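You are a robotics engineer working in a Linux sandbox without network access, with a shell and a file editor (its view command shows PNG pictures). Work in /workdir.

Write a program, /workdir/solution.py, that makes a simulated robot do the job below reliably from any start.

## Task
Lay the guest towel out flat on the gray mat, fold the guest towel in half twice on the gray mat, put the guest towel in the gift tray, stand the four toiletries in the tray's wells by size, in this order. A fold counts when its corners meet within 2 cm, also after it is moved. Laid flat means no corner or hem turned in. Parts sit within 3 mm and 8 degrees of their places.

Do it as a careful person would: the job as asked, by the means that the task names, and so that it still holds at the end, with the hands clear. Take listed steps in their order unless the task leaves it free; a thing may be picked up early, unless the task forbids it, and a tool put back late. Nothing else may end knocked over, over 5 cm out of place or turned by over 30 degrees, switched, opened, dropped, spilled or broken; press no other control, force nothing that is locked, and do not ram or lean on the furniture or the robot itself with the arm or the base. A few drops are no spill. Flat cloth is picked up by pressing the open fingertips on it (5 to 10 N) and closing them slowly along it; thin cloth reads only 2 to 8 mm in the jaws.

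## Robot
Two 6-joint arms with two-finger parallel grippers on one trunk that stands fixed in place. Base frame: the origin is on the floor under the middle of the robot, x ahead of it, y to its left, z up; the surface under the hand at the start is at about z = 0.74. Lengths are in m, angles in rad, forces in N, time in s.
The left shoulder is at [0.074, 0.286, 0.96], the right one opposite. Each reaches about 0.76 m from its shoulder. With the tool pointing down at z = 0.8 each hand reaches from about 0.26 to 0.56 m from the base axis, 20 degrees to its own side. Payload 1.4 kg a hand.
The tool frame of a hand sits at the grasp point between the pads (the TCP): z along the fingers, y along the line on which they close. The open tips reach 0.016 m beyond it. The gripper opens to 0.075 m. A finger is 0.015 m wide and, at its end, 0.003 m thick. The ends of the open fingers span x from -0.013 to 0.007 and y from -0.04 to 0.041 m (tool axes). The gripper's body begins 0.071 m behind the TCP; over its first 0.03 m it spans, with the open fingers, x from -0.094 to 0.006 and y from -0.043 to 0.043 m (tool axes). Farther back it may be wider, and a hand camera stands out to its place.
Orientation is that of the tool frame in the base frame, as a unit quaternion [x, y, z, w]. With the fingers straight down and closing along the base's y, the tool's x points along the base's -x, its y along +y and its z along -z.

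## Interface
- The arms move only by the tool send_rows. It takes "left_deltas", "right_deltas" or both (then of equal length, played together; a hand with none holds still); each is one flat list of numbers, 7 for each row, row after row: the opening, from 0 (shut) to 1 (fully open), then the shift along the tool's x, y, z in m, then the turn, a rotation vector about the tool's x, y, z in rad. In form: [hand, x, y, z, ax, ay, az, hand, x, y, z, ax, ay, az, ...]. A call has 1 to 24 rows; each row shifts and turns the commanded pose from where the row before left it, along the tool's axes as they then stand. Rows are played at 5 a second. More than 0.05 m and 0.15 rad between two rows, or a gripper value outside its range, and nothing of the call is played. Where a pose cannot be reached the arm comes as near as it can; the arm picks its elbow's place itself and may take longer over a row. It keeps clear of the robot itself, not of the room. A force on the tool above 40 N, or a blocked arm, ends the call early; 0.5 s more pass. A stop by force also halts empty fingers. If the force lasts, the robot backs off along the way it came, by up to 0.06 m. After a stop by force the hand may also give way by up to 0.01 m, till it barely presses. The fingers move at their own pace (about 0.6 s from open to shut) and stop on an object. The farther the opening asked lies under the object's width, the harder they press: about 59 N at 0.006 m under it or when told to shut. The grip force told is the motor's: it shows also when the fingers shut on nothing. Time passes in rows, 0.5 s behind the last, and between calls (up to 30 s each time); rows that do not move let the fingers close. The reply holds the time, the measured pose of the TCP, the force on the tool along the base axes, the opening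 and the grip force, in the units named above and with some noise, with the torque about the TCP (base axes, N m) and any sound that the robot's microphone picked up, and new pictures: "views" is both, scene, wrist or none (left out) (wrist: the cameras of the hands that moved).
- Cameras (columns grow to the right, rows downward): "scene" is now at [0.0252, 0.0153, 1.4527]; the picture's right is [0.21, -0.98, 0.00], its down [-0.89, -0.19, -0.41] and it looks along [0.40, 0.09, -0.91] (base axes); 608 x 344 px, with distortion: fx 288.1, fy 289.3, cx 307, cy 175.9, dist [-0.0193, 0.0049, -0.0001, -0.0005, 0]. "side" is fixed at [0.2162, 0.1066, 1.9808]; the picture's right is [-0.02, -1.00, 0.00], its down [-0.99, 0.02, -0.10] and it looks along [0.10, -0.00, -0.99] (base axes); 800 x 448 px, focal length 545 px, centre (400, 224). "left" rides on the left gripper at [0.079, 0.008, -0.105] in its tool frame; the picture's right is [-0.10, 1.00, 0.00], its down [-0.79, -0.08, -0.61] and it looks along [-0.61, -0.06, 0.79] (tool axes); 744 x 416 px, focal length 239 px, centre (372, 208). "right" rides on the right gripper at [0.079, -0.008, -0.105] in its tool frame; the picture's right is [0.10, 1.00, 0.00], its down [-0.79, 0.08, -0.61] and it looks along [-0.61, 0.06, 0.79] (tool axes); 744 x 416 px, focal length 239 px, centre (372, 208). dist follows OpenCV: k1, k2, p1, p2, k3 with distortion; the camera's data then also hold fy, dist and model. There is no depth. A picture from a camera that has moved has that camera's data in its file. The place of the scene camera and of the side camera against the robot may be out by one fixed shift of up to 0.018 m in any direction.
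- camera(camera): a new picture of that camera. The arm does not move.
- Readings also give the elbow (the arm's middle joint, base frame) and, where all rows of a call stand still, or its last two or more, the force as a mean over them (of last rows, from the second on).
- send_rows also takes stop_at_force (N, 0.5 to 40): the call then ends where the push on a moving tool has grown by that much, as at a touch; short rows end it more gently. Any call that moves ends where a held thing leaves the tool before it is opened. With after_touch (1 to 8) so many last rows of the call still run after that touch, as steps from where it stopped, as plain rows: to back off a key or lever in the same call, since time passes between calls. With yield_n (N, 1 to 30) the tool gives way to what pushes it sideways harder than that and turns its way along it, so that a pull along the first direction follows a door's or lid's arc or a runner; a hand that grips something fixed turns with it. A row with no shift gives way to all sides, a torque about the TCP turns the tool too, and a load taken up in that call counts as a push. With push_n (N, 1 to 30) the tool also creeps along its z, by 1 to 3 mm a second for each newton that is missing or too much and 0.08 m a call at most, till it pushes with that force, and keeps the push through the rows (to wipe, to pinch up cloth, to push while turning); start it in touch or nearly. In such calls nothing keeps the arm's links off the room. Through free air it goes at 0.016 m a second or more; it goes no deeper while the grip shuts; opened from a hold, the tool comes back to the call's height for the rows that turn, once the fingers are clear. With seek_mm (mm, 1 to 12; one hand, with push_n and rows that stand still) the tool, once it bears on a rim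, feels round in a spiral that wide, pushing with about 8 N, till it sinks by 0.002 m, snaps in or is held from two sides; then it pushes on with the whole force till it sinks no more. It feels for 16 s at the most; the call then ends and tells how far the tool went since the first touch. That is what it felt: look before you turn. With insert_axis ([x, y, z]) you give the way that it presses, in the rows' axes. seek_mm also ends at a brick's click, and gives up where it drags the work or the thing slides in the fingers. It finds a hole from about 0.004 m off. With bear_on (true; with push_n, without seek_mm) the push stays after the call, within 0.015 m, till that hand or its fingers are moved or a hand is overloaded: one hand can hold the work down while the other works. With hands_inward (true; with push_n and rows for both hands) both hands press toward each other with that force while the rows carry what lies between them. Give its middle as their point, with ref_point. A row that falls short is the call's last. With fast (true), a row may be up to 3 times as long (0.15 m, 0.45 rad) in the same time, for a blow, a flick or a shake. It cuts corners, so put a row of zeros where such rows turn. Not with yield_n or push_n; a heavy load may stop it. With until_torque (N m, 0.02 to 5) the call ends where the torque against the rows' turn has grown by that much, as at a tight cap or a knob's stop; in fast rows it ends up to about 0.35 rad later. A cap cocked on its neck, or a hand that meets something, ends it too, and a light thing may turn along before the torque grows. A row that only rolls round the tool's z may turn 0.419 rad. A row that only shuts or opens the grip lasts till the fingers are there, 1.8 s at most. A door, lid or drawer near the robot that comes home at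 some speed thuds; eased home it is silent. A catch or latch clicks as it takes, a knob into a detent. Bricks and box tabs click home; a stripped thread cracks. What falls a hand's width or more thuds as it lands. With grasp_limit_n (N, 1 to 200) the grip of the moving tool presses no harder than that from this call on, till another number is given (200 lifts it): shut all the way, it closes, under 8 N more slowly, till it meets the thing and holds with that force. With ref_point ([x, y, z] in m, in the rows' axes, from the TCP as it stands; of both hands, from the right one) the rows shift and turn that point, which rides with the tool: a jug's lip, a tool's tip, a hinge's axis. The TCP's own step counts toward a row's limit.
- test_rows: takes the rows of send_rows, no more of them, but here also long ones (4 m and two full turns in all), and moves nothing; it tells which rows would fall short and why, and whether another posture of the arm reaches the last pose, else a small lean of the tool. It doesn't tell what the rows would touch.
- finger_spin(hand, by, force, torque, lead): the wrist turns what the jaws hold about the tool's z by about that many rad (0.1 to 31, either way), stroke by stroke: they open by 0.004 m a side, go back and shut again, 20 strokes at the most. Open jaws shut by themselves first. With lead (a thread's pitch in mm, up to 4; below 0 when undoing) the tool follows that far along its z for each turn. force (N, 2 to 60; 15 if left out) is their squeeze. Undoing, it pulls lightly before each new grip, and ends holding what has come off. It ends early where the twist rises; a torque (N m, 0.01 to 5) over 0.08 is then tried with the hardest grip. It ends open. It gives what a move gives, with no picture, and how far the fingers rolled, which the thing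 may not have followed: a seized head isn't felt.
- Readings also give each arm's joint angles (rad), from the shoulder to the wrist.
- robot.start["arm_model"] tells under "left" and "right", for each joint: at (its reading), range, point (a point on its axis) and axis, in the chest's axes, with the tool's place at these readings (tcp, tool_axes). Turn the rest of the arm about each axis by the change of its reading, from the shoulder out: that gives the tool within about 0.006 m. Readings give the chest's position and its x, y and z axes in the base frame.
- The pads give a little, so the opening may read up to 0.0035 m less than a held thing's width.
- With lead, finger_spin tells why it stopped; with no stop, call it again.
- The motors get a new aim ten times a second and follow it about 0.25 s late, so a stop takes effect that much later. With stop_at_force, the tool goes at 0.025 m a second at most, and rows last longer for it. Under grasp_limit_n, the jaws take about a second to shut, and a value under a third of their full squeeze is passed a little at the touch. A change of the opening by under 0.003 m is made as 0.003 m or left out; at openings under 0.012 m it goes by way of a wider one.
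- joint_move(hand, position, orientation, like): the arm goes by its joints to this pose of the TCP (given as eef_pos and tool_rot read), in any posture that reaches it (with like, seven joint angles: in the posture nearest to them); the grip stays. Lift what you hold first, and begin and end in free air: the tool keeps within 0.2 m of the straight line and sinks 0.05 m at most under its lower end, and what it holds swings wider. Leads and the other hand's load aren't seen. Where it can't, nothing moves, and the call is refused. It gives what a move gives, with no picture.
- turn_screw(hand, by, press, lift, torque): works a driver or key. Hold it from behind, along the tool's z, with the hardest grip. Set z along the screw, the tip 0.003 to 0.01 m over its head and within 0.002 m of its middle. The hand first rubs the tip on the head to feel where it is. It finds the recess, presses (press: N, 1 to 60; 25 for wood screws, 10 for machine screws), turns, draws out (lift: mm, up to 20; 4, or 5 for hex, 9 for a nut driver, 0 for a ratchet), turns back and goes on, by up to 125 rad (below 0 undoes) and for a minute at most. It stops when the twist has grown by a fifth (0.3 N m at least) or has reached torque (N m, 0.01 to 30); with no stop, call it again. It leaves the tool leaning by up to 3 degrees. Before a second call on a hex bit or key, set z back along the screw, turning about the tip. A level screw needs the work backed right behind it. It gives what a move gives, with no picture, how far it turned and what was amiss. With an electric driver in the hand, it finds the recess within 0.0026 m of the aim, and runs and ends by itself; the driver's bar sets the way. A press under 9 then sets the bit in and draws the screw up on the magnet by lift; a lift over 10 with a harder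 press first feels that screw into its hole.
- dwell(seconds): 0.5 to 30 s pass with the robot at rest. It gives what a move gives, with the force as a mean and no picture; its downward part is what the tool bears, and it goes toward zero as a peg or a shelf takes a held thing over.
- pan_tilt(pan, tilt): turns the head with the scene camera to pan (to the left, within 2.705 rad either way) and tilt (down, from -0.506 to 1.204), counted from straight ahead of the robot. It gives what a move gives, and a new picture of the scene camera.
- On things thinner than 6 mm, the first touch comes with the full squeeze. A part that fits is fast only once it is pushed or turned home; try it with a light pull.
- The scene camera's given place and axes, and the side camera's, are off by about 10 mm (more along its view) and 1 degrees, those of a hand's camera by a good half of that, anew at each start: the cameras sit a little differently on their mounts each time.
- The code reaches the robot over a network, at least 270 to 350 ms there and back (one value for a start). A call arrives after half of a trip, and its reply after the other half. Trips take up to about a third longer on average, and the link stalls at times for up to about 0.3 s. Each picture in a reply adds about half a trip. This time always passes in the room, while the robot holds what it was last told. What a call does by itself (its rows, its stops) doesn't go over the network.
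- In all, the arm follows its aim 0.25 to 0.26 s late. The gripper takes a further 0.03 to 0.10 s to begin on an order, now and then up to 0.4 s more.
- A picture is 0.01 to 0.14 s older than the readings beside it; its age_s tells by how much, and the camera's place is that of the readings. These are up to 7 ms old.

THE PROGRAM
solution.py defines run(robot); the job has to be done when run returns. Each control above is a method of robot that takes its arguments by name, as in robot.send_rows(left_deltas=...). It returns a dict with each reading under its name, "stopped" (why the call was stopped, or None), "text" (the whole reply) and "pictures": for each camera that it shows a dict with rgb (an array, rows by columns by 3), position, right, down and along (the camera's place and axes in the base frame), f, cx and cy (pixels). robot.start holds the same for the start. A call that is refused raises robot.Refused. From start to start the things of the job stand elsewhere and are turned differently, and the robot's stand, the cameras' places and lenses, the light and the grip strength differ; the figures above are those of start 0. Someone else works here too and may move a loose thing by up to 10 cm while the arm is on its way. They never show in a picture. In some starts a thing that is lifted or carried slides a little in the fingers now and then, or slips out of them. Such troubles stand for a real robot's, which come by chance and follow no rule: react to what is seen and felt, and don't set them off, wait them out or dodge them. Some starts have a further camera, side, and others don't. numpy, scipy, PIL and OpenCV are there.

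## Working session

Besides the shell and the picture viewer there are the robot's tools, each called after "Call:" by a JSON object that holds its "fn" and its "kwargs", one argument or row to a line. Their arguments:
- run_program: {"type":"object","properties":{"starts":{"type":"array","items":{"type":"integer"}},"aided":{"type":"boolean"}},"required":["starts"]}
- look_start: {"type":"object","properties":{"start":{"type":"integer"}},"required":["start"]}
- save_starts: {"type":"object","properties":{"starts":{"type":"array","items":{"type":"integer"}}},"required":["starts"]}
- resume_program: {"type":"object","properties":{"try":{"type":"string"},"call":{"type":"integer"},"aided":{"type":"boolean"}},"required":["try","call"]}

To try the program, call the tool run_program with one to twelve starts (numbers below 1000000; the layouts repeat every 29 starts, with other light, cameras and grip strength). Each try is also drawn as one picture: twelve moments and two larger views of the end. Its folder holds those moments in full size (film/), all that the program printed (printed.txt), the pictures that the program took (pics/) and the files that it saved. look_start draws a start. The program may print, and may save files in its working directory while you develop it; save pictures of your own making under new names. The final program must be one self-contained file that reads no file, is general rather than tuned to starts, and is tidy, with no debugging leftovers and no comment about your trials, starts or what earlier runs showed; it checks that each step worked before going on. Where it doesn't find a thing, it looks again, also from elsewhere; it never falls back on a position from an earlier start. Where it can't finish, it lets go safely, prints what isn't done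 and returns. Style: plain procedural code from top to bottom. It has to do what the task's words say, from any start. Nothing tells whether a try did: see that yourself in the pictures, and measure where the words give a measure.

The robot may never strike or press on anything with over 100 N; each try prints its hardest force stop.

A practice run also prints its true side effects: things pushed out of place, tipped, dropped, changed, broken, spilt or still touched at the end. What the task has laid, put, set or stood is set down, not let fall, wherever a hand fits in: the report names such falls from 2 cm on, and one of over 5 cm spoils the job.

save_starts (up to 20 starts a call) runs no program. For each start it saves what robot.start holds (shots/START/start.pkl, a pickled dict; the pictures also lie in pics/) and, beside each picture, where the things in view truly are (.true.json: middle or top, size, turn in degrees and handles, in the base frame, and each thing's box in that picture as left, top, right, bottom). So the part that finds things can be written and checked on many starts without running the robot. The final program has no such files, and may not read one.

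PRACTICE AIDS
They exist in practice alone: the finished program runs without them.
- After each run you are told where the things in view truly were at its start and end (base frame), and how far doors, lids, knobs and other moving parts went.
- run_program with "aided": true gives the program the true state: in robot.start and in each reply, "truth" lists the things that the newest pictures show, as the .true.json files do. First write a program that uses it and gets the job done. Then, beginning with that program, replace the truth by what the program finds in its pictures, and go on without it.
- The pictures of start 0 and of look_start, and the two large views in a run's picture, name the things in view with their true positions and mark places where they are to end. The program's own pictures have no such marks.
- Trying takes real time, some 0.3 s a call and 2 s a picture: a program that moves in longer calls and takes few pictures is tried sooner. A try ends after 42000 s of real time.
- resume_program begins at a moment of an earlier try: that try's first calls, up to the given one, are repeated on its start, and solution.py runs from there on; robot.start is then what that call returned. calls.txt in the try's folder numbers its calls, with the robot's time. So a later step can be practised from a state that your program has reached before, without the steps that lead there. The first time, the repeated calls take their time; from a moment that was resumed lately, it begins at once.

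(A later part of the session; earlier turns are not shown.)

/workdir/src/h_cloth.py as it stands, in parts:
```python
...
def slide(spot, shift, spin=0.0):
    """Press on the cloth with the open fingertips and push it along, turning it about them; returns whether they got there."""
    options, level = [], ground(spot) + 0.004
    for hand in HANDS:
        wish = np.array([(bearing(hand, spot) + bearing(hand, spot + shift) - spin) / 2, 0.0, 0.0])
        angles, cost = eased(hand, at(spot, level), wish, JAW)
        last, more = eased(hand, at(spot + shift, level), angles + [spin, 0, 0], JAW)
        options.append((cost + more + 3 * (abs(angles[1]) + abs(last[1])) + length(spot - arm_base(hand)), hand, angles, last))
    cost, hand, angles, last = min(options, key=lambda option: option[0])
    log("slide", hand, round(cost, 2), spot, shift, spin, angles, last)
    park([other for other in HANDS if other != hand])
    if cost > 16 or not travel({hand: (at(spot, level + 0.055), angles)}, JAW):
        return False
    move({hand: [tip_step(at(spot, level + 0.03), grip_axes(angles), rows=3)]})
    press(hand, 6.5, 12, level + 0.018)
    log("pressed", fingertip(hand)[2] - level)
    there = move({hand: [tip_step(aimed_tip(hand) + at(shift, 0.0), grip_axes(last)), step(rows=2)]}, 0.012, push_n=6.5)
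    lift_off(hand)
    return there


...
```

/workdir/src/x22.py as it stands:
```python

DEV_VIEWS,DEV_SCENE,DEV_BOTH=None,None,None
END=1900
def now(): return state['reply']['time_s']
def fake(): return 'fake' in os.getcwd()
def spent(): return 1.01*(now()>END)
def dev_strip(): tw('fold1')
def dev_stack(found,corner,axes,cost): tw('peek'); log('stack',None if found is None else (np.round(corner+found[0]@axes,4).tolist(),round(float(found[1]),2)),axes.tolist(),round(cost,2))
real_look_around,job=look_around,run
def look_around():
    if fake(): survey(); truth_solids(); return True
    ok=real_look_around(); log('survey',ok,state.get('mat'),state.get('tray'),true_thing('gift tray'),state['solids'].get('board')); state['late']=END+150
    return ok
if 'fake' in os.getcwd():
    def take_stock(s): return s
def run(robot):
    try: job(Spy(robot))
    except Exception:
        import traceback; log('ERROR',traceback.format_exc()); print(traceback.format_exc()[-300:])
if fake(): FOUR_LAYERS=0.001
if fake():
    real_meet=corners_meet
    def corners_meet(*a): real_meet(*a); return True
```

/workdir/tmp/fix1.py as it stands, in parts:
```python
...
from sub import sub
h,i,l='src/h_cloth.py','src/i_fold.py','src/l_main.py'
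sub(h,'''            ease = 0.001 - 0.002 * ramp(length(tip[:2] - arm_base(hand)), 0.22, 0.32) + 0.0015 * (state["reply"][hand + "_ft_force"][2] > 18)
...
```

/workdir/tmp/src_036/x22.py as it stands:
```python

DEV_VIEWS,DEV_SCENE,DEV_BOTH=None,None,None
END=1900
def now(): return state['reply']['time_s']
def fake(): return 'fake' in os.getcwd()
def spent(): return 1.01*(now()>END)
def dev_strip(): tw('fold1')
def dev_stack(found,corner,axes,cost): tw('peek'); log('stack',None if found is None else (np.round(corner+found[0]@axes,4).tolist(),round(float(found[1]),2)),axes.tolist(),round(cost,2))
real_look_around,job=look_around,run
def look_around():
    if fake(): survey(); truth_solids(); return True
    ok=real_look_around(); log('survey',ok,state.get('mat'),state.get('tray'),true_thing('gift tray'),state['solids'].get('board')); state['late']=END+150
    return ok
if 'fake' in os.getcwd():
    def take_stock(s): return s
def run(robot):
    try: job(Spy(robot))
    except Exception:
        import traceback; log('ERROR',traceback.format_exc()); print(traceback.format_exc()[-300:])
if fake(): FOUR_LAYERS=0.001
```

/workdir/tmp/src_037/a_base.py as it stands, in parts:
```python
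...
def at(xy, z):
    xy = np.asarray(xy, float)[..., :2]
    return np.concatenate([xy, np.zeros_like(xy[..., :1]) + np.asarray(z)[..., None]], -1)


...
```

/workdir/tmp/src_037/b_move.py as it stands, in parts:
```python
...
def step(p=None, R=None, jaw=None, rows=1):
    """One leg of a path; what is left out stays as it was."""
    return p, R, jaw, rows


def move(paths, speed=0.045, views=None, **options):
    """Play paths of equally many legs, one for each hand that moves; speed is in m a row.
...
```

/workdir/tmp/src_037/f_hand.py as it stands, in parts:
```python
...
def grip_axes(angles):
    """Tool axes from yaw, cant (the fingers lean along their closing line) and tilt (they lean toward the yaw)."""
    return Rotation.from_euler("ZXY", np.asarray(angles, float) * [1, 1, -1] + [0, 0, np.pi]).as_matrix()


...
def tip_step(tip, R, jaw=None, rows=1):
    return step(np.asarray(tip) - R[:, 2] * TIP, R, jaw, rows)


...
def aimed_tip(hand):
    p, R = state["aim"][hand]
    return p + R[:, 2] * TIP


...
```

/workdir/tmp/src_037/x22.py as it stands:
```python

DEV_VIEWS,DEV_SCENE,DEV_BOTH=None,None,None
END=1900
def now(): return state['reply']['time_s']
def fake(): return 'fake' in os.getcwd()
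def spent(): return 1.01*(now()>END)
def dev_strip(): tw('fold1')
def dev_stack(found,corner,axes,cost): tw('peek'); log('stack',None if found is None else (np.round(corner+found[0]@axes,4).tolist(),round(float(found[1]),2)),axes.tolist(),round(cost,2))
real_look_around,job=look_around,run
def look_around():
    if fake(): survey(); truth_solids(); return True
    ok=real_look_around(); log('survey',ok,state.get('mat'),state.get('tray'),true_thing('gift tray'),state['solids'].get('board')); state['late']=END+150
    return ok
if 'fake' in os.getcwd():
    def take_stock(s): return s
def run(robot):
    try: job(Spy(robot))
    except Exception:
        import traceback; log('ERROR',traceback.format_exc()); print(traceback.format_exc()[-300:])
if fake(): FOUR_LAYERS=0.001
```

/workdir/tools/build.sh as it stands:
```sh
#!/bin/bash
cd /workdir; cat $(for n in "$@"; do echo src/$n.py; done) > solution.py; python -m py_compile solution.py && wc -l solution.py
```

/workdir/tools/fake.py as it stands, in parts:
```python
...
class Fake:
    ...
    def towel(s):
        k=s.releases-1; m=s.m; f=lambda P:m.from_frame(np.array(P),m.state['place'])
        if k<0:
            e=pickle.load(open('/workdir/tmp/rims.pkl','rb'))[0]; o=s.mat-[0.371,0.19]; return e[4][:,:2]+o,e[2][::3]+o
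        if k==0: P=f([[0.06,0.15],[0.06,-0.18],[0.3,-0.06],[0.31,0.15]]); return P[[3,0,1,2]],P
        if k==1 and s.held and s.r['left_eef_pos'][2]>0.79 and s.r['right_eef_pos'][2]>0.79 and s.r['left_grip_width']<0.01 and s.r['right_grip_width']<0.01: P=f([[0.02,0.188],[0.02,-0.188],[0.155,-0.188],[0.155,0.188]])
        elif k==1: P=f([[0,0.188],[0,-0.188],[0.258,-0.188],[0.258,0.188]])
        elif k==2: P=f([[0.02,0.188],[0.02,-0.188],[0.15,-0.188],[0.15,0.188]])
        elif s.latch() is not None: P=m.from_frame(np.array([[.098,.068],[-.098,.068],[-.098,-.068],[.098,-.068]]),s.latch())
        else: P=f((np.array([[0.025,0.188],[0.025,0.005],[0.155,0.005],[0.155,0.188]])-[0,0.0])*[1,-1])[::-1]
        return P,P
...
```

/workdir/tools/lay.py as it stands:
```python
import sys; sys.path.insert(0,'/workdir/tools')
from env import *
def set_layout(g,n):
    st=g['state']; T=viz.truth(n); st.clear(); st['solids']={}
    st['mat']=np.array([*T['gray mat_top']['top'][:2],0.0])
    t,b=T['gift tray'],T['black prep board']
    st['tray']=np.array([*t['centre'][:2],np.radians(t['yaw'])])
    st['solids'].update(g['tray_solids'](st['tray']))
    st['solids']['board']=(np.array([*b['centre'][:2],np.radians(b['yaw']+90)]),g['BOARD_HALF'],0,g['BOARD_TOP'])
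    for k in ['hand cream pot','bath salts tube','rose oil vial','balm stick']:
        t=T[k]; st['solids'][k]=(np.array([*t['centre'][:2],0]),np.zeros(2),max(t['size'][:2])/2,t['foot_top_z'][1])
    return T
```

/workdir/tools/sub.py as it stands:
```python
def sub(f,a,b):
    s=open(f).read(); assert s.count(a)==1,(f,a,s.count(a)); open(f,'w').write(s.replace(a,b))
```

```bash
cd /workdir; sed -n 37,121p src/b_move.py
```

```text
def step(p=None, R=None, jaw=None, rows=1):
    """One leg of a path; what is left out stays as it was."""
    return p, R, jaw, rows


def move(paths, speed=0.045, views=None, **options):
    """Play paths of equally many legs, one for each hand that moves; speed is in m a row.

    Returns whether they were played to their end."""
    fast = speed > 0.045
    spin = 0.33 if fast else 0.125
    poses = {h: [(*state["aim"][h], state["jaw"][h])] for h in paths}
    for legs in zip(*paths.values()):
        ends, count = {}, 1
        for hand, (p, R, jaw, rows) in zip(paths, legs):
            p0, R0, jaw0 = poses[hand][-1]
            shift = np.zeros(3) if p is None else np.asarray(p, float) - p0
            twist = np.zeros(3) if R is None else turn_vector(R0.T @ R)
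            ends[hand] = shift, twist, 0.0 if jaw is None else jaw - jaw0
            count = max(count, rows, int(np.ceil(max(length(shift) / speed, length(twist) / spin) - 1e-6)))
        for hand, (shift, twist, widen) in ends.items():
            p0, R0, jaw0 = poses[hand][-1]
            poses[hand] += [(p0 + shift * t, R0 @ turn(twist * t), jaw0 + widen * t)
                            for t in np.arange(1, count + 1) / count]
    total, first, misses = len(next(iter(poses.values()))) - 1, 0, 0
    while first < total:
        last = min(first + 24, total)
        call, sent = dict(options), {}
        for hand, track in poses.items():
            rows, sent[hand] = [], [state["sent"][hand]]
            for before, (p, R, jaw) in zip(track[first:last], track[first + 1:last + 1]):
                p0, R0 = sent[hand][-1]
                still = length(p - before[0]) < 1e-9 and np.abs(R - before[1]).max() < 1e-9
                p1, R1 = (p0, R0) if still else reading_for(hand, p, R)
                shift, twist = R0.T @ (p1 - p0), turn_vector(R0.T @ R1) * (not still)
                scale = 1 / max(1, length(shift) / (0.149 if fast else 0.0495), length(twist) / (0.44 if fast else 0.148))
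                rows += [np.clip(jaw / JAW, 0, 1), *shift * scale, *twist * scale]
                sent[hand].append((p0 + R0 @ shift * scale, R0 @ turn(twist * scale)))
            call[hand + "_deltas"] = [float(v) for v in rows]
        if fast:
            call["fast"] = True
        if views and last == total:
            call["views"] = views
        reply = state["reply"] = state["robot"].send_rows(**call)
        short = {h: int(row) for h, row in re.findall(r"(left|right) hand out of reach.*?row (\d+)", reply["text"])}
        played = min(short.values(), default=last - first)
        for hand, track in poses.items():
            state["sent"][hand] = sent[hand][played]
            state["aim"][hand], state["jaw"][hand] = track[first + played][:2], track[first + played][2]
            p, R = reading(hand)
            astray = length(p - sent[hand][played][0]) > (0.05 if state["jaw"][hand] == 0 else 0.03)
            if reply["stopped"] or hand in short or "push_n" in options or astray:
                row = np.argmin([length(q - p) + 0.1 * length(turn_vector(R.T @ Q)) - 1e-6 * k
                                 for k, (q, Q) in enumerate(sent[hand])])
                state["sent"][hand] = p, R if hand in short or reply["stopped"] else sent[hand][row][1]
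                state["aim"][hand] = true_pose(hand, *state["sent"][hand])
                if reply["stopped"]:
                    state["jaw"][hand] = track[first + max(row, 1)][2]
        first, misses = first + max(played, 1), misses + bool(short)
        if reply["stopped"] or misses > 8:
            return False
    return all(length(state["aim"][h][0] - track[-1][0]) < 0.015 for h, track in poses.items()) or not short


def correct(goals, views=None, gain=1.0):
    """Aim the soft arms past their goals (position and axes) by what they miss.

    Each joint comes to rest from the same side every time, so that its friction repeats."""
    paths = {}
    for hand, (p, R) in goals.items():
        (now_p, now_R), (aim_p, aim_R) = measured(hand), state["aim"][hand]
        shift, twist = p - now_p, turn_vector(R @ now_R.T)
        aim_p = aim_p + shift * min(gain, 0.04 / max(length(shift), 1e-9))
        aim_R = turn(twist * min(0.8 * gain, 0.15 / max(length(twist), 1e-9))) @ aim_R
        back = true_pose(hand, aim_p, aim_R, np.array([1, -1, -1, 1, -1, 1, 0, 0, 0, 0]) * 0.012)
        paths[hand] = [step(*back, rows=2), step(), step(aim_p, aim_R, rows=2), step(rows=3)]
    return move(paths, views=views)


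def settle(goals, within=0.002, tries=2):
    for _ in range(tries):
        off = {h: (p, R) for h, (p, R) in goals.items()
               if length(p - measured(h)[0]) > within or length(turn_vector(R @ measured(h)[1].T)) > 0.025}
        if not off or not correct(off):
            break
```

```bash
cd /workdir; python - <<'EOF'
import sys; sys.path.insert(0,'tools')
from sub import sub
sub('src/h_cloth.py','''    there = move({hand: [tip_step(aimed_tip(hand) + at(shift, 0.0), grip_axes(last)), step(rows=2)]}, 0.012, push_n=6.5)
''','''    legs = [tip_step(aimed_tip(hand) + at(shift, 0.0) * part, grip_axes(angles + (last - angles) * part)) for part in (0.5, 1.0)]
    there = move({hand: legs + [step(rows=2)]}, 0.012, push_n=6.5)
''')
EOF
tools/build.sh a_base b_move c_see d_survey e_tray f_hand g_towel h_cloth i_fold i_meet j_things k_wells l_main dev x22
(PAT='ERROR|\] plan|\] handy|carry' python tools/fake.py $(seq 3161 3175) > tmp/f1.txt 2>&1 &  PAT='ERROR|\] plan|\] handy|carry' python tools/fake.py $(seq 3176 3189) > tmp/f2.txt 2>&1; wait); cat tmp/f1.txt tmp/f2.txt | grep -v "^Not done" | sed 's/np.float64//; s/array//' | cut -c1-130
```

```text
2832 solution.py
3161 ok sim 249 calls 96 real 9
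[192] plan 0.68 0.63
[192] carry left 1 [0. 0. 0.] [-1.4008  0.      0.    ] 0.75 0.75 [ 0.412  -0.063  -2.9716]
3162 ok sim 1925 calls 642 real 31
3163 ok sim 250 calls 96 real 8
[191] plan 0.58 0.55
[191] carry left 1 [0. 0. 0.] [-1.4532  0.      0.    ] 0.75 0.75 [ 0.4654  0.0114 -3.024 ]
3164 ok sim 250 calls 96 real 8
[190] plan 0.75 0.55
[190] carry left 1 [0.012 0.    0.   ] [-1.3484  0.      0.    ] 0.7 0.75 [ 0.4611  0.0054 -2.9192]
3165 ok sim 267 calls 103 real 11
[189] plan 12.59 0.18
[189] handy ((1.2619063350376443), ([ 0.395 ,  0.2704, -4.7134]))
[211] plan 0.87 0.18
[211] carry left -1 [0. 0. 0.] [0.2049 0.     0.    ] 0.75 0.45 [ 0.4002 -0.0099  1.7757]
3166 ok sim 1907 calls 635 real 33
3167 ok sim 1903 calls 636 real 31
3168 ok sim 250 calls 96 real 8
[192] plan 0.69 0.64
[192] carry left 1 [-0.0141  0.      0.    ] [-1.4008  0.      0.    ] 0.75 0.75 [ 0.4113 -0.063  -2.9716]
3169 ok sim 264 calls 102 real 11
[190] plan 11.38 0.34
[190] handy ((0.39425887338368787), ([ 0.335 ,  0.2783, -1.5737]))
[205] plan 0.68 0.66
[205] carry left 1 [0. 0. 0.] [-1.4008  0.      0.    ] 0.7 1.1 [ 0.404   0.037  -2.9716]
3170 ok sim 249 calls 96 real 7
[192] plan 1.04 0.99
[192] carry left 1 [0. 0. 0.] [-1.4008  0.      0.    ] 0.7 1.1 [ 0.411  -0.063  -2.9716]
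3171 ok sim 1901 calls 617 real 34
3172 ok sim 249 calls 96 real 9
[191] plan 0.81 0.44
[191] carry left 1 [0. 0. 0.] [-1.4008  0.      0.    ] 0.75 0.75 [ 0.511  -0.013  -2.9716]
3173 ok sim 262 calls 102 real 9
[203] plan 1.41 0.12
[203] handy ((0.16856904414429222), ([ 0.3354,  0.289 , -1.5746]))
[218] plan 0.13 0.11
[218] carry left 1 [-0.0111  0.      0.    ] [-1.2786  0.      0.    ] 0.75 0.45 [ 0.3982  0.051  -2.8494]
3174 ok sim 249 calls 96 real 7
[190] plan 0.64 0.6
[190] carry left 1 [0. 0. 0.] [-1.4008  0.      0.    ] 0.7 0.75 [ 0.411  -0.013  -2.9716]
3175 ok sim 1907 calls 636 real 29
3176 ok sim 248 calls 96 real 10
[190] plan 0.53 0.52
[190] carry left 1 [0. 0. 0.] [-1.4008  0.      0.    ] 0.75 0.75 [ 0.511   0.087  -2.9716]
3177 ok sim 1934 calls 647 real 27
3178 ok sim 251 calls 96 real 8
[192] plan 1.11 0.76
[192] carry left 1 [0. 0. 0.] [-1.4008  0.      0.    ] 0.7 1.1 [ 0.504  -0.011  -2.9716]
3179 ok sim 1909 calls 612 real 30
3180 ok sim 267 calls 102 real 9
[192] plan 11.99 0.45
[192] handy ((0.7408534814362482), ([ 0.3652,  0.2409, -1.5711]))
[207] plan 1.06 0.75
[207] carry left 1 [0. 0. 0.] [-1.3833  0.      0.    ] 0.7 1.1 [ 0.4962  0.006  -2.9541]
3181 ok sim 250 calls 96 real 9
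[192] plan 0.79 0.45
[192] carry left 1 [0. 0. 0.] [-1.4008  0.      0.    ] 0.75 0.75 [ 0.512  -0.013  -2.9716]
3182 ok sim 249 calls 96 real 10
[190] plan 1.02 0.38
[190] carry left 1 [-0.05  0.15  0.  ] [-1.6277  0.      0.    ] 0.75 0.45 [ 0.5373  0.0805 -3.1985]
3183 ok sim 252 calls 96 real 8
[192] plan 0.79 0.33
[192] carry left 1 [0.0123 0.     0.    ] [-1.4008  0.      0.    ] 0.75 0.45 [ 0.5409 -0.038  -2.9716]
3184 ok sim 248 calls 96 real 10
[190] plan 0.64 0.6
[190] carry left 1 [0. 0. 0.] [-1.4008  0.      0.    ] 0.7 0.75 [ 0.411  -0.013  -2.9716]
3185 ok sim 263 calls 102 real 13
[189] plan 1.71 0.64
[189] handy ((0.6745228709932765), ([ 0.365 ,  0.3405, -1.5724]))
[203] plan 1.04 1.04
[203] carry left 1 [0. 0. 0.] [-1.4008  0.      0.    ] 0.5999999999999999 0.75 [ 0.45    0.1    -2.9716]
3186 ok sim 223 calls 85 real 9
[177] plan 0.57 0.56
[177] carry left 1 [0. 0. 0.] [-2.5353  0.      0.    ] 0.75 1.1 [ 0.5004  0.0437 -4.1061]
3187 ok sim 1931 calls 647 real 30
3188 ok sim 249 calls 96 real 9
[190] plan 0.83 0.81
[190] carry left 1 [0. 0. 0.] [-1.4008  0.      0.    ] 0.7 1.1 [ 0.461   0.037  -2.9716]
3189 ok sim 240 calls 91 real 9
[176] plan 19.78 0.55
[176] handy ((1.4820596635955454), ([ 0.395 ,  0.3899, -4.2415]))
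[196] plan 1.1 0.54
[196] carry left -1 [0.4636 0.     0.    ] [-0.0394  0.      0.    ] 0.75 0.45 [0.4963 0.0169 1.5314]
```

```bash
cd /workdir; for n in 3162 3166 3171 3177; do echo == $n; grep -v '^  #' tmp/fake_start$n/log.txt | grep -E "STATE|FLAT|MISS|packet|STRIP" | head -6 | cut -c1-150; done; grep -c "call " tmp/f1.txt tmp/f2.txt
```

```text
== 3162
[104] FLAT
[139] STATE halved
[143] packet [ 0.3411  0.3641 -1.5774] [0.189 0.068] 0.97
[156] packet [ 0.3411  0.3641 -1.5774] [0.189 0.068] 0.97
[160] STRIP 0.1327 0.0046
[163] STRIP 0.1349 0.0034
== 3166
[89] FLAT
[123] STATE halved
[127] packet [ 0.3405  0.3427 -1.5793] [0.1884 0.0682] 0.97
[141] packet [ 0.3405  0.3427 -1.5793] [0.1884 0.0682] 0.97
[144] STRIP 0.1345 0.0038
[144] STATE askew
== 3171
[90] FLAT
[125] STATE halved
[129] packet [ 0.3396  0.4252 -1.5708] [0.189 0.068] 0.97
[132] STRIP 0.1345 0.0034
[132] STATE askew
[1823] NOT FLAT
== 3177
[89] FLAT
[123] STATE halved
[126] packet [ 0.3398  0.2464 -1.5708] [0.188 0.068] 0.97
[141] packet [ 0.3398  0.2464 -1.5708] [0.188 0.068] 0.97
[145] STRIP 0.135 0.0038
[145] STATE askew
tmp/f1.txt:0
tmp/f2.txt:0
```

```bash
cd /workdir; sed -i 's/\[\[0.02,0.188\],\[0.02,-0.188\],\[0.15,-0.188\],\[0.15,0.188\]\]/[[0.025,0.188],[0.025,-0.188],[0.15,-0.188],[0.15,0.188]]/' tools/fake.py
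(PAT='ERROR|\] plan|\] handy|carry' python tools/fake.py 3162 3166 3167 3171 > tmp/f1.txt 2>&1 &  PAT='ERROR|\] plan|\] handy|carry' python tools/fake.py 3175 3177 3179 3187 > tmp/f2.txt 2>&1; wait); cat tmp/f1.txt tmp/f2.txt | grep -v "^Not done" | sed 's/np.float64//; s/array//' | cut -c1-130
```

```text
3162 ok sim 279 calls 108 real 10
[205] plan 11.08 0.29
[205] handy ((0.33389551913666704), ([ 0.3653,  0.2994, -1.5734]))
[220] plan 0.72 0.71
[220] carry left 1 [0. 0. 0.] [-1.4008  0.      0.    ] 0.6499999999999999 0.75 [ 0.404   0.059  -2.9716]
3166 ok sim 266 calls 102 real 10
[191] plan 11.37 0.47
[191] handy ((0.5170381374269492), ([ 0.335 ,  0.2789, -1.5736]))
[206] plan 0.8 0.78
[206] carry left 1 [0. 0. 0.] [-1.4008  0.      0.    ] 0.7 1.1 [ 0.45    0.042  -2.9716]
3167 ok sim 249 calls 96 real 8
[192] plan 0.79 0.44
[192] carry left 1 [0. 0. 0.] [-1.4008  0.      0.    ] 0.75 0.75 [ 0.511  -0.013  -2.9716]
3171 ok sim 252 calls 97 real 11
[191] plan 26.02 1.05
[191] handy ((1.40850656797315), ([ 0.3951,  0.3902, -4.2416]))
[211] plan 1.07 1.06
[211] carry left -1 [0.4636 0.     0.    ] [0.1351 0.     0.    ] 0.75 0.45 [0.5159 0.0665 1.7059]
3175 ok sim 266 calls 102 real 11
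[191] plan 11.9 0.81
[191] handy ((0.8611626058572898), ([ 0.335 ,  0.2783, -1.574 ]))
[206] plan 1.5 1.49
[206] carry left 1 [-0.0156  0.      0.    ] [-1.4008  0.      0.    ] 0.5499999999999998 0.75 [ 0.4543  0.037  -2.9716]
3177 ok sim 247 calls 96 real 8
[192] plan 2.14 1.34
[192] carry right 1 [0. 0. 0.] [0.2049 0.25   0.    ] 0.75 0.45 [ 0.5146 -0.0901 -1.3659]
3179 ok sim 256 calls 97 real 10
[191] plan 27.18 1.23
[191] handy ((1.588451874452274), ([ 0.3959,  0.2885, -4.7142]))
[212] plan 1.22 1.21
[212] carry left -1 [0. 0. 0.] [0.2922 0.     0.    ] 0.75 0.45 [ 0.553   0.0458 -4.4202]
3187 ok sim 249 calls 96 real 9
[191] plan 0.65 0.62
[191] carry left 1 [0. 0. 0.] [-1.4008  0.      0.    ] 0.75 0.75 [ 0.462  -0.013  -2.9716]
```

```bash
cd /workdir; cat >> src/x22.py <<'EOF'
else:
    real_meet=corners_meet
    def corners_meet(pose,half,margin,*a): return real_meet(pose,half,margin*2.2,*a)
EOF
tools/build.sh a_base b_move c_see d_survey e_tray f_hand g_towel h_cloth i_fold i_meet j_things k_wells l_main dev x22; PAT='ERROR|STATE' python tools/fake.py 3165 | tail -3; rm -rf tmp/src_038; cp -r src tmp/src_038; python -c "print([n%29 for n in (4905,4940,4975,5006,5042,5074,5089,5128,5134,5170,5210,5232)])"
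```

```text
2835 solution.py
[186] STATE ready
[243] STATE in the tray
[264] STATE done
[4, 10, 16, 18, 25, 28, 14, 24, 1, 8, 19, 12]
```

Call:
{"fn": "run_program", "kwargs": {
  "starts": [4905,4940,4975,5006,5042,5074,5089,5128,5134,5170,5210,5232],
  "aided": true
}}

```text
start 4905: the program ran to its end; ended at 1991 s after 772 calls; force stops 0; side effects: none; picture: runs/038_start4905/film.png
truly, at the start (base frame, m): guest towel middle [0.393, 0.432, 0.761], its own corners [[0.353, 0.538, 0.743], [0.325, 0.382, 0.743], [0.294, 0.329, 0.743], [0.407, 0.526, 0.787]], 31% lying open; gray mat top [0.371, 0.24, 0.74], turned -90.0 degrees; gift tray top [0.389, -0.006, 0.755], turned 2.0 degrees; gift tray middle [0.425, -0.005, 0.762], turned 2.0 degrees; hand cream pot middle [0.328, -0.175, 0.774], turned -95.0 degrees; rose oil vial middle [0.232, -0.191, 0.785], turned -138.0 degrees; bath salts tube middle [0.233, 0.038, 0.779], turned -90.0 degrees; balm stick middle [0.233, -0.11, 0.783], turned -90.0 degrees; black prep board middle [0.361, -0.06, 0.745], turned -90.0 degrees
truly, at the end (base frame, m): guest towel middle [0.386, -0.013, 0.771], its own corners [[0.325, 0.073, 0.787], [0.332, 0.078, 0.774], [0.333, 0.074, 0.765], [0.33, 0.073, 0.758]], 26% lying open; gray mat top [0.371, 0.24, 0.74], turned -90.0 degrees; gift tray top [0.39, -0.006, 0.755], turned 2.0 degrees; gift tray middle [0.426, -0.005, 0.762], turned 2.0 degrees; hand cream pot middle [0.508, 0.08, 0.779], turned -95.0 degrees; rose oil vial middle [0.51, 0.018, 0.79], turned -121.0 degrees; bath salts tube middle [0.512, -0.04, 0.784], turned -150.0 degrees; balm stick middle [0.515, -0.093, 0.788], turned -152.0 degrees
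Done.

start 4940: the program ran to its end; ended at 1918 s after 765 calls; force stops 0; side effects: none; picture: runs/038_start4940/film.png
truly, at the start (base frame, m): guest towel middle [0.393, 0.432, 0.761], its own corners [[0.353, 0.538, 0.743], [0.325, 0.381, 0.743], [0.294, 0.329, 0.743], [0.407, 0.526, 0.787]], 31% lying open; gray mat top [0.371, 0.24, 0.74], turned -90.0 degrees; gift tray top [0.505, 0.069, 0.755], turned 178.0 degrees; gift tray middle [0.469, 0.071, 0.762], turned 178.0 degrees; hand cream pot middle [0.255, 0.001, 0.774], turned -89.0 degrees; rose oil vial middle [0.258, -0.125, 0.785], turned -89.0 degrees; bath salts tube middle [0.358, -0.121, 0.779], turned 92.0 degrees; balm stick middle [0.284, 0.064, 0.783], turned 167.0 degrees; black prep board middle [0.383, -0.014, 0.745], turned -89.0 degrees
truly, at the end (base frame, m): guest towel middle [0.33, 0.298, 0.756], its own corners [[0.253, 0.359, 0.743], [0.297, 0.199, 0.767], [0.3, 0.179, 0.775], [0.301, 0.175, 0.77]], 32% lying open; gray mat top [0.371, 0.24, 0.74], turned -90.0 degrees; gift tray top [0.505, 0.069, 0.755], turned 178.0 degrees; gift tray middle [0.469, 0.07, 0.762], turned 178.0 degrees; hand cream pot middle [0.255, 0.0, 0.774], turned -89.0 degrees; rose oil vial middle [0.258, -0.126, 0.785], turned -89.0 degrees; bath salts tube middle [0.358, -0.121, 0.779], turned 92.0 degrees; balm stick middle [0.284, 0.064, 0.783], turned 167.0 degrees
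Not done: the towel isn't folded and in the tray, and the toiletries aren't in their wells

start 4975: the program ran to its end; ended at 1911 s after 764 calls; force stops 0; side effects: none; picture: runs/038_start4975/film.png
truly, at the start (base frame, m): guest towel middle [0.443, 0.332, 0.761], its own corners [[0.403, 0.438, 0.743], [0.375, 0.281, 0.743], [0.344, 0.229, 0.743], [0.457, 0.426, 0.787]], 31% lying open; gray mat top [0.421, 0.14, 0.74], turned -90.0 degrees; gift tray top [0.526, -0.1, 0.755], turned -178.0 degrees; gift tray middle [0.49, -0.101, 0.762], turned -178.0 degrees; hand cream pot middle [0.279, -0.139, 0.774], turned -88.0 degrees; rose oil vial middle [0.337, -0.276, 0.785], turned -114.0 degrees; bath salts tube middle [0.276, -0.059, 0.779], turned -88.0 degrees; balm stick middle [0.391, -0.261, 0.783], turned -110.0 degrees; black prep board middle [0.407, -0.153, 0.745], turned -88.0 degrees
truly, at the end (base frame, m): guest towel middle [0.313, 0.273, 0.752], its own corners [[0.372, 0.183, 0.743], [0.374, 0.184, 0.751], [0.371, 0.184, 0.756], [0.366, 0.196, 0.776]], 26% lying open; gray mat top [0.421, 0.14, 0.74], turned -90.0 degrees; gift tray top [0.526, -0.1, 0.755], turned -178.0 degrees; gift tray middle [0.49, -0.101, 0.762], turned -178.0 degrees; hand cream pot middle [0.279, -0.139, 0.774], turned -88.0 degrees; rose oil vial middle [0.337, -0.277, 0.785], turned -114.0 degrees; bath salts tube middle [0.276, -0.059, 0.779], turned -88.0 degrees; balm stick middle [0.391, -0.261, 0.783], turned -110.0 degrees; black prep board middle [0.407, -0.153, 0.745], turned -88.0 degrees
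Not done: the towel isn't folded and in the tray, and the toiletries aren't in their wells

start 5006: the program ran to its end; ended at 1983 s after 777 calls; force stops 1, the hardest at 46 N; side effects: none; picture: runs/038_start5006/film.png
truly, at the start (base frame, m): guest towel middle [0.493, 0.432, 0.761], its own corners [[0.453, 0.538, 0.743], [0.425, 0.381, 0.743], [0.394, 0.329, 0.743], [0.507, 0.526, 0.787]], 31% lying open; gray mat top [0.471, 0.24, 0.74], turned -90.0 degrees; gift tray top [0.541, 0.047, 0.755], turned -173.0 degrees; gift tray middle [0.506, 0.043, 0.762], turned -173.0 degrees; hand cream pot middle [0.324, -0.04, 0.774], turned -90.0 degrees; rose oil vial middle [0.324, -0.166, 0.785], turned -90.0 degrees; bath salts tube middle [0.324, 0.04, 0.779], turned -90.0 degrees; balm stick middle [0.324, -0.108, 0.783], turned -90.0 degrees; black prep board middle [0.452, -0.057, 0.745], turned -90.0 degrees
truly, at the end (base frame, m): guest towel middle [0.381, 0.394, 0.747], its own corners [[0.456, 0.215, 0.743], [0.455, 0.223, 0.757], [0.424, 0.577, 0.758], [0.431, 0.584, 0.743]], 52% lying open; gray mat top [0.471, 0.24, 0.74], turned -90.0 degrees; gift tray top [0.541, 0.046, 0.755], turned -173.0 degrees; gift tray middle [0.506, 0.042, 0.762], turned -173.0 degrees; hand cream pot middle [0.324, -0.04, 0.774], turned -90.0 degrees; rose oil vial middle [0.324, -0.166, 0.785], turned -90.0 degrees; bath salts tube middle [0.324, 0.04, 0.779], turned -90.0 degrees; balm stick middle [0.324, -0.108, 0.783], turned -90.0 degrees
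Not done: the towel isn't folded and in the tray, and the toiletries aren't in their wells

start 5042: the program ran to its end; ended at 1952 s after 750 calls; force stops 0; side effects: none; picture: runs/038_start5042/film.png
truly, at the start (base frame, m): guest towel middle [0.393, 0.432, 0.761], its own corners [[0.353, 0.538, 0.743], [0.325, 0.382, 0.743], [0.294, 0.329, 0.743], [0.407, 0.526, 0.787]], 31% lying open; gray mat top [0.371, 0.24, 0.74], turned -90.0 degrees; gift tray top [0.487, 0.047, 0.755], turned -155.0 degrees; gift tray middle [0.454, 0.032, 0.762], turned -155.0 degrees; hand cream pot middle [0.233, -0.042, 0.774], turned -90.0 degrees; rose oil vial middle [0.335, -0.23, 0.755], turned 2.0 degrees; bath salts tube middle [0.233, 0.038, 0.779], turned -90.0 degrees; balm stick middle [0.289, -0.234, 0.751], turned -1.0 degrees; black prep board middle [0.361, -0.06, 0.745], turned -90.0 degrees
truly, at the end (base frame, m): guest towel middle [0.351, 0.427, 0.747], its own corners [[0.41, 0.616, 0.743], [0.414, 0.606, 0.748], [0.417, 0.25, 0.754], [0.415, 0.246, 0.745]], 52% lying open; gray mat top [0.371, 0.24, 0.74], turned -90.0 degrees; gift tray top [0.487, 0.047, 0.755], turned -155.0 degrees; gift tray middle [0.454, 0.032, 0.762], turned -155.0 degrees; hand cream pot middle [0.233, -0.042, 0.774], turned -90.0 degrees; rose oil vial middle [0.336, -0.23, 0.755], turned 2.0 degrees; bath salts tube middle [0.233, 0.038, 0.779], turned -90.0 degrees; balm stick middle [0.289, -0.234, 0.751], turned -1.0 degrees
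Not done: the towel isn't folded and in the tray, and the toiletries aren't in their wells

start 5074: the program ran to its end; ended at 1926 s after 739 calls; force stops 0; side effects: none; picture: runs/038_start5074/film.png
truly, at the start (base frame, m): guest towel middle [0.393, 0.432, 0.761], its own corners [[0.353, 0.538, 0.743], [0.325, 0.381, 0.743], [0.294, 0.329, 0.743], [0.407, 0.526, 0.787]], 31% lying open; gray mat top [0.371, 0.24, 0.74], turned -90.0 degrees; gift tray top [0.486, 0.023, 0.755], turned 168.0 degrees; gift tray middle [0.451, 0.03, 0.762], turned 168.0 degrees; hand cream pot middle [0.315, -0.155, 0.774], turned 160.0 degrees; rose oil vial middle [0.384, -0.167, 0.785], turned 0.0 degrees; bath salts tube middle [0.248, 0.047, 0.779], turned -146.0 degrees; balm stick middle [0.246, -0.167, 0.783], turned -176.0 degrees; black prep board middle [0.369, -0.043, 0.745], turned -92.0 degrees
truly, at the end (base frame, m): guest towel middle [0.364, 0.398, 0.747], its own corners [[0.399, 0.596, 0.743], [0.406, 0.583, 0.756], [0.448, 0.219, 0.752], [0.446, 0.222, 0.747]], 51% lying open; gray mat top [0.371, 0.24, 0.74], turned -90.0 degrees; gift tray top [0.486, 0.022, 0.755], turned 168.0 degrees; gift tray middle [0.451, 0.03, 0.762], turned 168.0 degrees; hand cream pot middle [0.315, -0.155, 0.774], turned 160.0 degrees; rose oil vial middle [0.384, -0.167, 0.785], turned 0.0 degrees; bath salts tube middle [0.248, 0.047, 0.779], turned -146.0 degrees; balm stick middle [0.246, -0.167, 0.783], turned -176.0 degrees
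Not done: the towel isn't folded and in the tray, and the toiletries aren't in their wells

start 5089: the program ran to its end; ended at 1842 s after 687 calls; force stops 0; side effects: none; picture: runs/038_start5089/film.png
truly, at the start (base frame, m): guest towel middle [0.443, 0.482, 0.761], its own corners [[0.403, 0.588, 0.743], [0.375, 0.431, 0.743], [0.344, 0.379, 0.743], [0.457, 0.576, 0.787]], 31% lying open; gray mat top [0.421, 0.29, 0.74], turned -90.0 degrees; gift tray top [0.451, 0.026, 0.755], turned -90.0 degrees; gift tray middle [0.451, -0.01, 0.762], turned -90.0 degrees; hand cream pot middle [0.292, 0.015, 0.774], turned -178.0 degrees; rose oil vial middle [0.297, -0.131, 0.785], turned -155.0 degrees; bath salts tube middle [0.283, 0.088, 0.779], turned -90.0 degrees; balm stick middle [0.3, -0.06, 0.783], turned 150.0 degrees; black prep board middle [0.411, -0.01, 0.745], turned -90.0 degrees
truly, at the end (base frame, m): guest towel middle [0.46, 0.031, 0.77], its own corners [[0.375, -0.029, 0.775], [0.372, -0.022, 0.769], [0.364, -0.012, 0.763], [0.364, -0.024, 0.759]], 27% lying open; gray mat top [0.421, 0.29, 0.74], turned -90.0 degrees; gift tray top [0.451, 0.026, 0.755], turned -90.0 degrees; gift tray middle [0.451, -0.01, 0.762], turned -90.0 degrees; hand cream pot middle [0.534, -0.096, 0.779], turned 167.0 degrees; rose oil vial middle [0.471, -0.095, 0.79], turned -155.0 degrees; bath salts tube middle [0.412, -0.097, 0.784], turned -120.0 degrees; balm stick middle [0.36, -0.095, 0.788], turned 103.0 degrees
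Done.

start 5128: the program ran to its end; ended at 1936 s after 747 calls; force stops 0; side effects: none; picture: runs/038_start5128/film.png
truly, at the start (base frame, m): guest towel middle [0.443, 0.532, 0.761], its own corners [[0.403, 0.638, 0.743], [0.375, 0.481, 0.743], [0.344, 0.429, 0.743], [0.457, 0.626, 0.787]], 31% lying open; gray mat top [0.421, 0.34, 0.74], turned -90.0 degrees; gift tray top [0.446, 0.088, 0.755], turned -90.0 degrees; gift tray middle [0.447, 0.052, 0.762], turned -90.0 degrees; hand cream pot middle [0.278, 0.07, 0.774], turned -90.0 degrees; rose oil vial middle [0.279, -0.056, 0.785], turned -90.0 degrees; bath salts tube middle [0.278, 0.15, 0.779], turned -90.0 degrees; balm stick middle [0.296, -0.015, 0.783], turned 105.0 degrees; black prep board middle [0.407, 0.052, 0.745], turned -90.0 degrees
truly, at the end (base frame, m): guest towel middle [0.37, 0.405, 0.745], its own corners [[0.241, 0.222, 0.744], [0.494, 0.219, 0.745], [0.447, 0.587, 0.743], [0.249, 0.584, 0.745]], 93% lying open; gray mat top [0.421, 0.34, 0.74], turned -90.0 degrees; gift tray top [0.446, 0.088, 0.755], turned -90.0 degrees; gift tray middle [0.446, 0.052, 0.762], turned -90.0 degrees; hand cream pot middle [0.278, 0.07, 0.774], turned -90.0 degrees; rose oil vial middle [0.279, -0.056, 0.785], turned -90.0 degrees; bath salts tube middle [0.278, 0.149, 0.779], turned -87.0 degrees; balm stick middle [0.296, -0.015, 0.783], turned 106.0 degrees
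Not done: the towel isn't folded and in the tray, and the toiletries aren't in their wells

start 5134: the program ran to its end; ended at 1916 s after 778 calls; force stops 1, the hardest at 50 N; side effects: none; picture: runs/038_start5134/film.png
truly, at the start (base frame, m): guest towel middle [0.393, 0.382, 0.761], its own corners [[0.353, 0.488, 0.743], [0.325, 0.331, 0.743], [0.294, 0.279, 0.743], [0.407, 0.476, 0.787]], 31% lying open; gray mat top [0.371, 0.19, 0.74], turned -90.0 degrees; gift tray top [0.401, 0.048, 0.755], turned -90.0 degrees; gift tray middle [0.401, 0.012, 0.762], turned -90.0 degrees; hand cream pot middle [0.331, -0.257, 0.771], turned 178.0 degrees; rose oil vial middle [0.25, -0.209, 0.785], turned -108.0 degrees; bath salts tube middle [0.233, -0.012, 0.779], turned -90.0 degrees; balm stick middle [0.233, -0.16, 0.783], turned -90.0 degrees; black prep board middle [0.361, -0.11, 0.745], turned -90.0 degrees
truly, at the end (base frame, m): guest towel middle [0.375, 0.381, 0.744], its own corners [[0.244, 0.562, 0.743], [0.496, 0.57, 0.743], [0.475, 0.231, 0.748], [0.252, 0.192, 0.743]], 99% lying open; gray mat top [0.371, 0.19, 0.74], turned -90.0 degrees; gift tray top [0.401, 0.048, 0.755], turned -90.0 degrees; gift tray middle [0.401, 0.012, 0.762], turned -90.0 degrees; hand cream pot middle [0.331, -0.257, 0.771], turned 178.0 degrees; rose oil vial middle [0.25, -0.209, 0.785], turned -108.0 degrees; bath salts tube middle [0.233, -0.012, 0.779], turned -90.0 degrees; balm stick middle [0.233, -0.16, 0.783], turned -90.0 degrees; black prep board middle [0.361, -0.11, 0.745], turned -90.0 degrees
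Not done: the towel isn't folded and in the tray, and the toiletries aren't in their wells

start 5170: the program ran to its end; ended at 1933 s after 756 calls; force stops 0; side effects: none; picture: runs/038_start5170/film.png
truly, at the start (base frame, m): guest towel middle [0.393, 0.482, 0.761], its own corners [[0.353, 0.588, 0.743], [0.325, 0.431, 0.743], [0.294, 0.379, 0.743], [0.407, 0.576, 0.787]], 31% lying open; gray mat top [0.371, 0.29, 0.74], turned -90.0 degrees; gift tray top [0.401, 0.026, 0.755], turned -90.0 degrees; gift tray middle [0.401, -0.01, 0.762], turned -90.0 degrees; hand cream pot middle [0.233, 0.008, 0.774], turned -90.0 degrees; rose oil vial middle [0.233, -0.118, 0.785], turned -90.0 degrees; bath salts tube middle [0.233, 0.088, 0.779], turned -90.0 degrees; balm stick middle [0.233, -0.06, 0.783], turned -90.0 degrees; black prep board middle [0.361, -0.01, 0.745], turned -90.0 degrees
truly, at the end (base frame, m): guest towel middle [0.416, 0.023, 0.77], its own corners [[0.326, -0.033, 0.774], [0.315, -0.016, 0.77], [0.32, -0.025, 0.76], [0.333, -0.01, 0.758]], 26% lying open; gray mat top [0.371, 0.29, 0.74], turned -90.0 degrees; gift tray top [0.401, 0.026, 0.755], turned -90.0 degrees; gift tray middle [0.401, -0.01, 0.762], turned -90.0 degrees; hand cream pot middle [0.233, 0.008, 0.774], turned -90.0 degrees; rose oil vial middle [0.233, -0.118, 0.785], turned -90.0 degrees; bath salts tube middle [0.233, 0.088, 0.779], turned -90.0 degrees; balm stick middle [0.233, -0.06, 0.783], turned -90.0 degrees
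Not done: the towel isn't folded and in the tray, and the toiletries aren't in their wells

start 5210: the program ran to its end; ended at 1440 s after 547 calls; force stops 0; side effects: none; picture: runs/038_start5210/film.png
truly, at the start (base frame, m): guest towel middle [0.493, 0.432, 0.761], its own corners [[0.453, 0.538, 0.743], [0.425, 0.381, 0.743], [0.394, 0.329, 0.743], [0.507, 0.526, 0.787]], 31% lying open; gray mat top [0.471, 0.24, 0.74], turned -90.0 degrees; gift tray top [0.494, -0.005, 0.755], turned -89.0 degrees; gift tray middle [0.494, -0.041, 0.762], turned -89.0 degrees; hand cream pot middle [0.326, -0.026, 0.774], turned -89.0 degrees; rose oil vial middle [0.328, -0.152, 0.785], turned -89.0 degrees; bath salts tube middle [0.325, 0.054, 0.779], turned -89.0 degrees; balm stick middle [0.327, -0.079, 0.783], turned 152.0 degrees; black prep board middle [0.454, -0.042, 0.745], turned -89.0 degrees
truly, at the end (base frame, m): guest towel middle [0.503, -0.001, 0.769], its own corners [[0.409, -0.054, 0.776], [0.406, -0.057, 0.768], [0.408, -0.05, 0.761], [0.417, -0.055, 0.758]], 26% lying open; gray mat top [0.471, 0.24, 0.74], turned -90.0 degrees; gift tray top [0.494, -0.005, 0.755], turned -89.0 degrees; gift tray middle [0.495, -0.041, 0.762], turned -89.0 degrees; hand cream pot middle [0.18, 0.01, 0.071], turned -84.0 degrees; rose oil vial middle [0.516, -0.127, 0.79], turned -90.0 degrees; bath salts tube middle [0.459, -0.128, 0.784], turned -119.0 degrees; balm stick middle [0.405, -0.128, 0.788], turned 78.0 degrees
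Not done: the pot isn't in its well

start 5232: the program ran to its end; ended at 875 s after 353 calls; force stops 0; side effects: none; picture: runs/038_start5232/film.png
truly, at the start (base frame, m): guest towel middle [0.343, 0.382, 0.761], its own corners [[0.303, 0.488, 0.743], [0.275, 0.331, 0.743], [0.244, 0.279, 0.743], [0.357, 0.476, 0.787]], 31% lying open; gray mat top [0.321, 0.19, 0.74], turned -90.0 degrees; gift tray top [0.396, 0.039, 0.755], turned -83.0 degrees; gift tray middle [0.401, 0.004, 0.762], turned -83.0 degrees; hand cream pot middle [0.21, -0.057, 0.774], turned -90.0 degrees; rose oil vial middle [0.211, -0.183, 0.785], turned -90.0 degrees; bath salts tube middle [0.21, 0.023, 0.779], turned -90.0 degrees; balm stick middle [0.29, -0.203, 0.783], turned -176.0 degrees; black prep board middle [0.339, -0.074, 0.745], turned -90.0 degrees
truly, at the end (base frame, m): guest towel middle [0.408, 0.038, 0.771], its own corners [[0.324, -0.022, 0.774], [0.325, -0.014, 0.785], [0.334, -0.03, 0.758], [0.326, -0.025, 0.765]], 26% lying open; gray mat top [0.321, 0.19, 0.74], turned -90.0 degrees; gift tray top [0.397, 0.039, 0.755], turned -82.0 degrees; gift tray middle [0.402, 0.004, 0.762], turned -82.0 degrees; hand cream pot middle [0.206, -0.046, 0.776], turned -5.0 degrees; rose oil vial middle [0.432, -0.08, 0.79], turned -150.0 degrees; bath salts tube middle [0.376, -0.086, 0.784], turned -121.0 degrees; balm stick middle [0.253, -0.33, 0.751], turned -89.0 degrees
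Not done: the pot isn't in its well, the balm isn't in its well
```

```bash
cd /workdir; for d in runs/038_start*; do echo "== ${d: -4}: $(grep -v '^  #' $d/log.txt | grep -E '\] (STATE|CHANCE|TRAY|NOT FLAT|ERROR)' | sed -E 's/\[([0-9]+)\] STATE /\1:/; s/\[[0-9]+\] CHANCE ([0-9.]+) ([0-9.]+) ([0-9.]+).*/(P \1 \2)/; s/\[[0-9]+\] TRAY /T/; s/in the tray/TRAY/; s/halved/h/; s/folded/f/; s/askew/x/; s/ready/r/' | tr '\n' ' ')"; done
```

```text
== 4905: 215:h 278:f (P 0.992 0.924) 285:r 336:anyhow 627:h 690:f 698:x 1054:h 1116:f 1124:x 1656:h 1722:f (P 0.991 0.925) 1730:r 1799:TRAY TTrue 0.941 (P 0.94 0.94) 1807:done 
== 4940: 215:h 279:f (P 0.898 0.714) 286:r 350:TRAY TTrue 0.915 (P 0.728 0.728) 395:x 924:h 985:f (P 0.892 0.803) 992:r 1054:TRAY TTrue 0.939 (P 0.834 0.834) 1100:x 1369:h 1430:f 1437:x 1693:h 1756:f (P 0.884 0.824) 1763:r 1828:TRAY TTrue 0.909 1872:x [1918] NOT FLAT 1918:anyhow 
== 4975: 276:h 342:f 349:x 796:h 860:f (P 0.907 0.835) 867:r 936:TRAY TTrue 0.94 988:x 1449:h 1510:f (P 0.963 0.893) 1517:r 1583:TRAY TTrue 0.927 (P 0.83 0.83) 1635:x 1844:h 1908:f 
== 5006: 217:h 280:f (P 0.953 0.898) 287:r 354:TRAY TTrue 0.9 (P 0.839 0.839) 402:x 1091:h 1155:f 1162:x 1532:h 1595:f 1602:x 1979:h 
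== 5042: 203:h 255:f 262:x 677:h 726:f (P 0.968 0.92) 733:r 780:TRAY TTrue 0.868 826:x 1576:h 1641:f (P 0.992 0.759) 1649:r 1694:TRAY TTrue 0.898 (P 0.854 0.854) 1738:x 1948:h 
== 5074: 165:h 187:x 498:h 562:f (P 0.935 0.814) 569:r 639:TRAY TTrue 0.861 684:x 1010:h 1022:x 1295:h 1359:f 1366:x 1922:h 
== 5089: 221:h 272:f (P 0.989 0.798) 279:r 325:TRAY TTrue 0.925 (P 0.743 0.743) 375:x 832:h 886:f 893:x 1193:h 1259:f (P 0.812 0.17) 1267:x 1552:h 1616:f (P 0.991 0.91) 1624:r 1669:TRAY TTrue 0.912 (P 0.939 0.939) 1677:done 
== 5128: 123:unhandy 298:h 364:f 371:x 1581:h 1606:x [1935] NOT FLAT 1935:anyhow 
== 5134: [1915] NOT FLAT 1915:anyhow 
== 5170: 278:h 340:f 347:x 772:h 822:f 830:x 1380:h 1445:f 1453:x 1811:h 1877:f (P 0.858 0.677) 1885:r 1929:TRAY 
== 5210: 201:h 267:f (P 0.744 0.696) 274:r 318:TRAY TTrue 0.938 (P 0.7 0.7) 367:x 843:h 908:f 915:x 1105:h 1173:f (P 0.978 0.938) 1180:r 1224:TRAY TTrue 0.92 (P 0.961 0.961) 1233:done 
== 5232: 338:h 402:f (P 0.97 0.936) 410:r 456:TRAY TTrue 0.906 (P 0.894 0.894) 464:done 
```

```bash
cd /workdir; cat tools/chain.py | head -50
```

```text
# true corner offsets (cm) per fold cycle. strip: top rel. bottom (al outward, ac outward) at L and R; packet: layers 2,3,4 rel. the bottom one
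import re,glob,sys,numpy as np,pickle
def cycles(run):
  out=[]
  for d in sorted(glob.glob(f'/workdir/runs/{run}_start*')):
    try: L=[l for l in open(d+'/log.txt') if not l.startswith('  #')]
    except: continue
    cur=None; hd=None; last=None
    for l in L:
        m=re.match(r'\[(\d+)\] packet \[(.*?)\] \[(.*?)\]',l)
        if m: hd=float(m[2].split()[2]); half=np.array(m[3].split(),float)
        if '] FLAT' in l: cur=dict(start=d.split('start')[-1],run=run,t=int(l[1:l.index(']')]),strip=[],stacks=[],st={}); out.append(cur); continue
        if cur is None: continue
        m=re.match(r'\[(\d+)\] (fold1|fold2|after \w+) TOWEL (\[\[.*?\]\]) open \S+ top (\S+)',l)
        if m and not cur.get('over'):
            c=np.array(eval(m[3]))*100; a=np.array([np.cos(hd),np.sin(hd)]); M=np.array([a,[-a[1],a[0]]]).T
            if m[2]=='fold1':
                if 'fold2' in cur['st']: cur['over']=1; continue
                y=np.argsort(c[:,1]); R=y[:2][np.argsort(c[y[:2],2])]; Lf=y[2:][np.argsort(c[y[2:],2])]
                if 'order' not in cur: cur['order']=[R[0],R[1],Lf[1],Lf[0]]
                c=c[cur['order']]; cur['R']=(c[1]-c[0])[:2]@M; cur['L']=(c[2]-c[3])[:2]@M*[-1,1]
            elif 'order' in cur:
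                c=c[cur['order']]; k=m[2].replace('after ','')
                if k=='fold2' and k in cur['st']: k='again'
                if k in cur['st'] and k!='again': k+='2'
                cur['st'][k]=dict(o=(c[1:,:2]-c[0,:2])@M,z=c[:,2]-c[:,2].min(),span=np.linalg.norm(c[:,None,:2]-c[:,:2],axis=-1).max(),half=half,t=int(m[1]),c=c/100); last=k
        m=re.match(r'\[\d+\] STRIP (\S+) (\S+)',l)
        if m: cur['strip'].append((float(m[1]),float(m[2])))
        m=re.match(r'\[\d+\] (FOLD|TRAY) (\S+)',l)
        if m and last in cur['st']: cur['st'][last]['meas']=float(m[2])*100
        m=re.match(r'\[\d+\] carry (\w+) (\S+)',l)
        if m and 'carry' not in cur: cur['carry']=m[1][0]+m[2]
        m=re.match(r'\[\d+\] hanging (\S+)',l)
        if m and 'hang' not in cur: cur['hang']=float(m[1])*1000
        if 'STATE askew' in l or 'STATE anyhow' in l: cur['over']=1
  return out
f=lambda v:' '.join('%+.1f'%x for x in np.ravel(v))
if __name__=='__main__':
  for run in sys.argv[1:]:
    for c in cycles(run):
        if 'R' not in c: continue
        print(c['start'],c['t'],'R',f(c['R']),'L',f(c['L']),'m',' '.join('%.0f/%.1f'%(w*1000,s*100) for w,s in c['strip']),c.get('carry',''),c.get('hang',''))
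        for k,s in c['st'].items():
            if k in('fold2','stroke','slide','tray','nudge'): print('      %-6s al %s ac %s z%.1f span %.1f'%(k,f(s['o'][:,0]),f(s['o'][:,1]),s['z'].max(),s['span']),'m%.1f'%s['meas'] if 'meas' in s else '')
```

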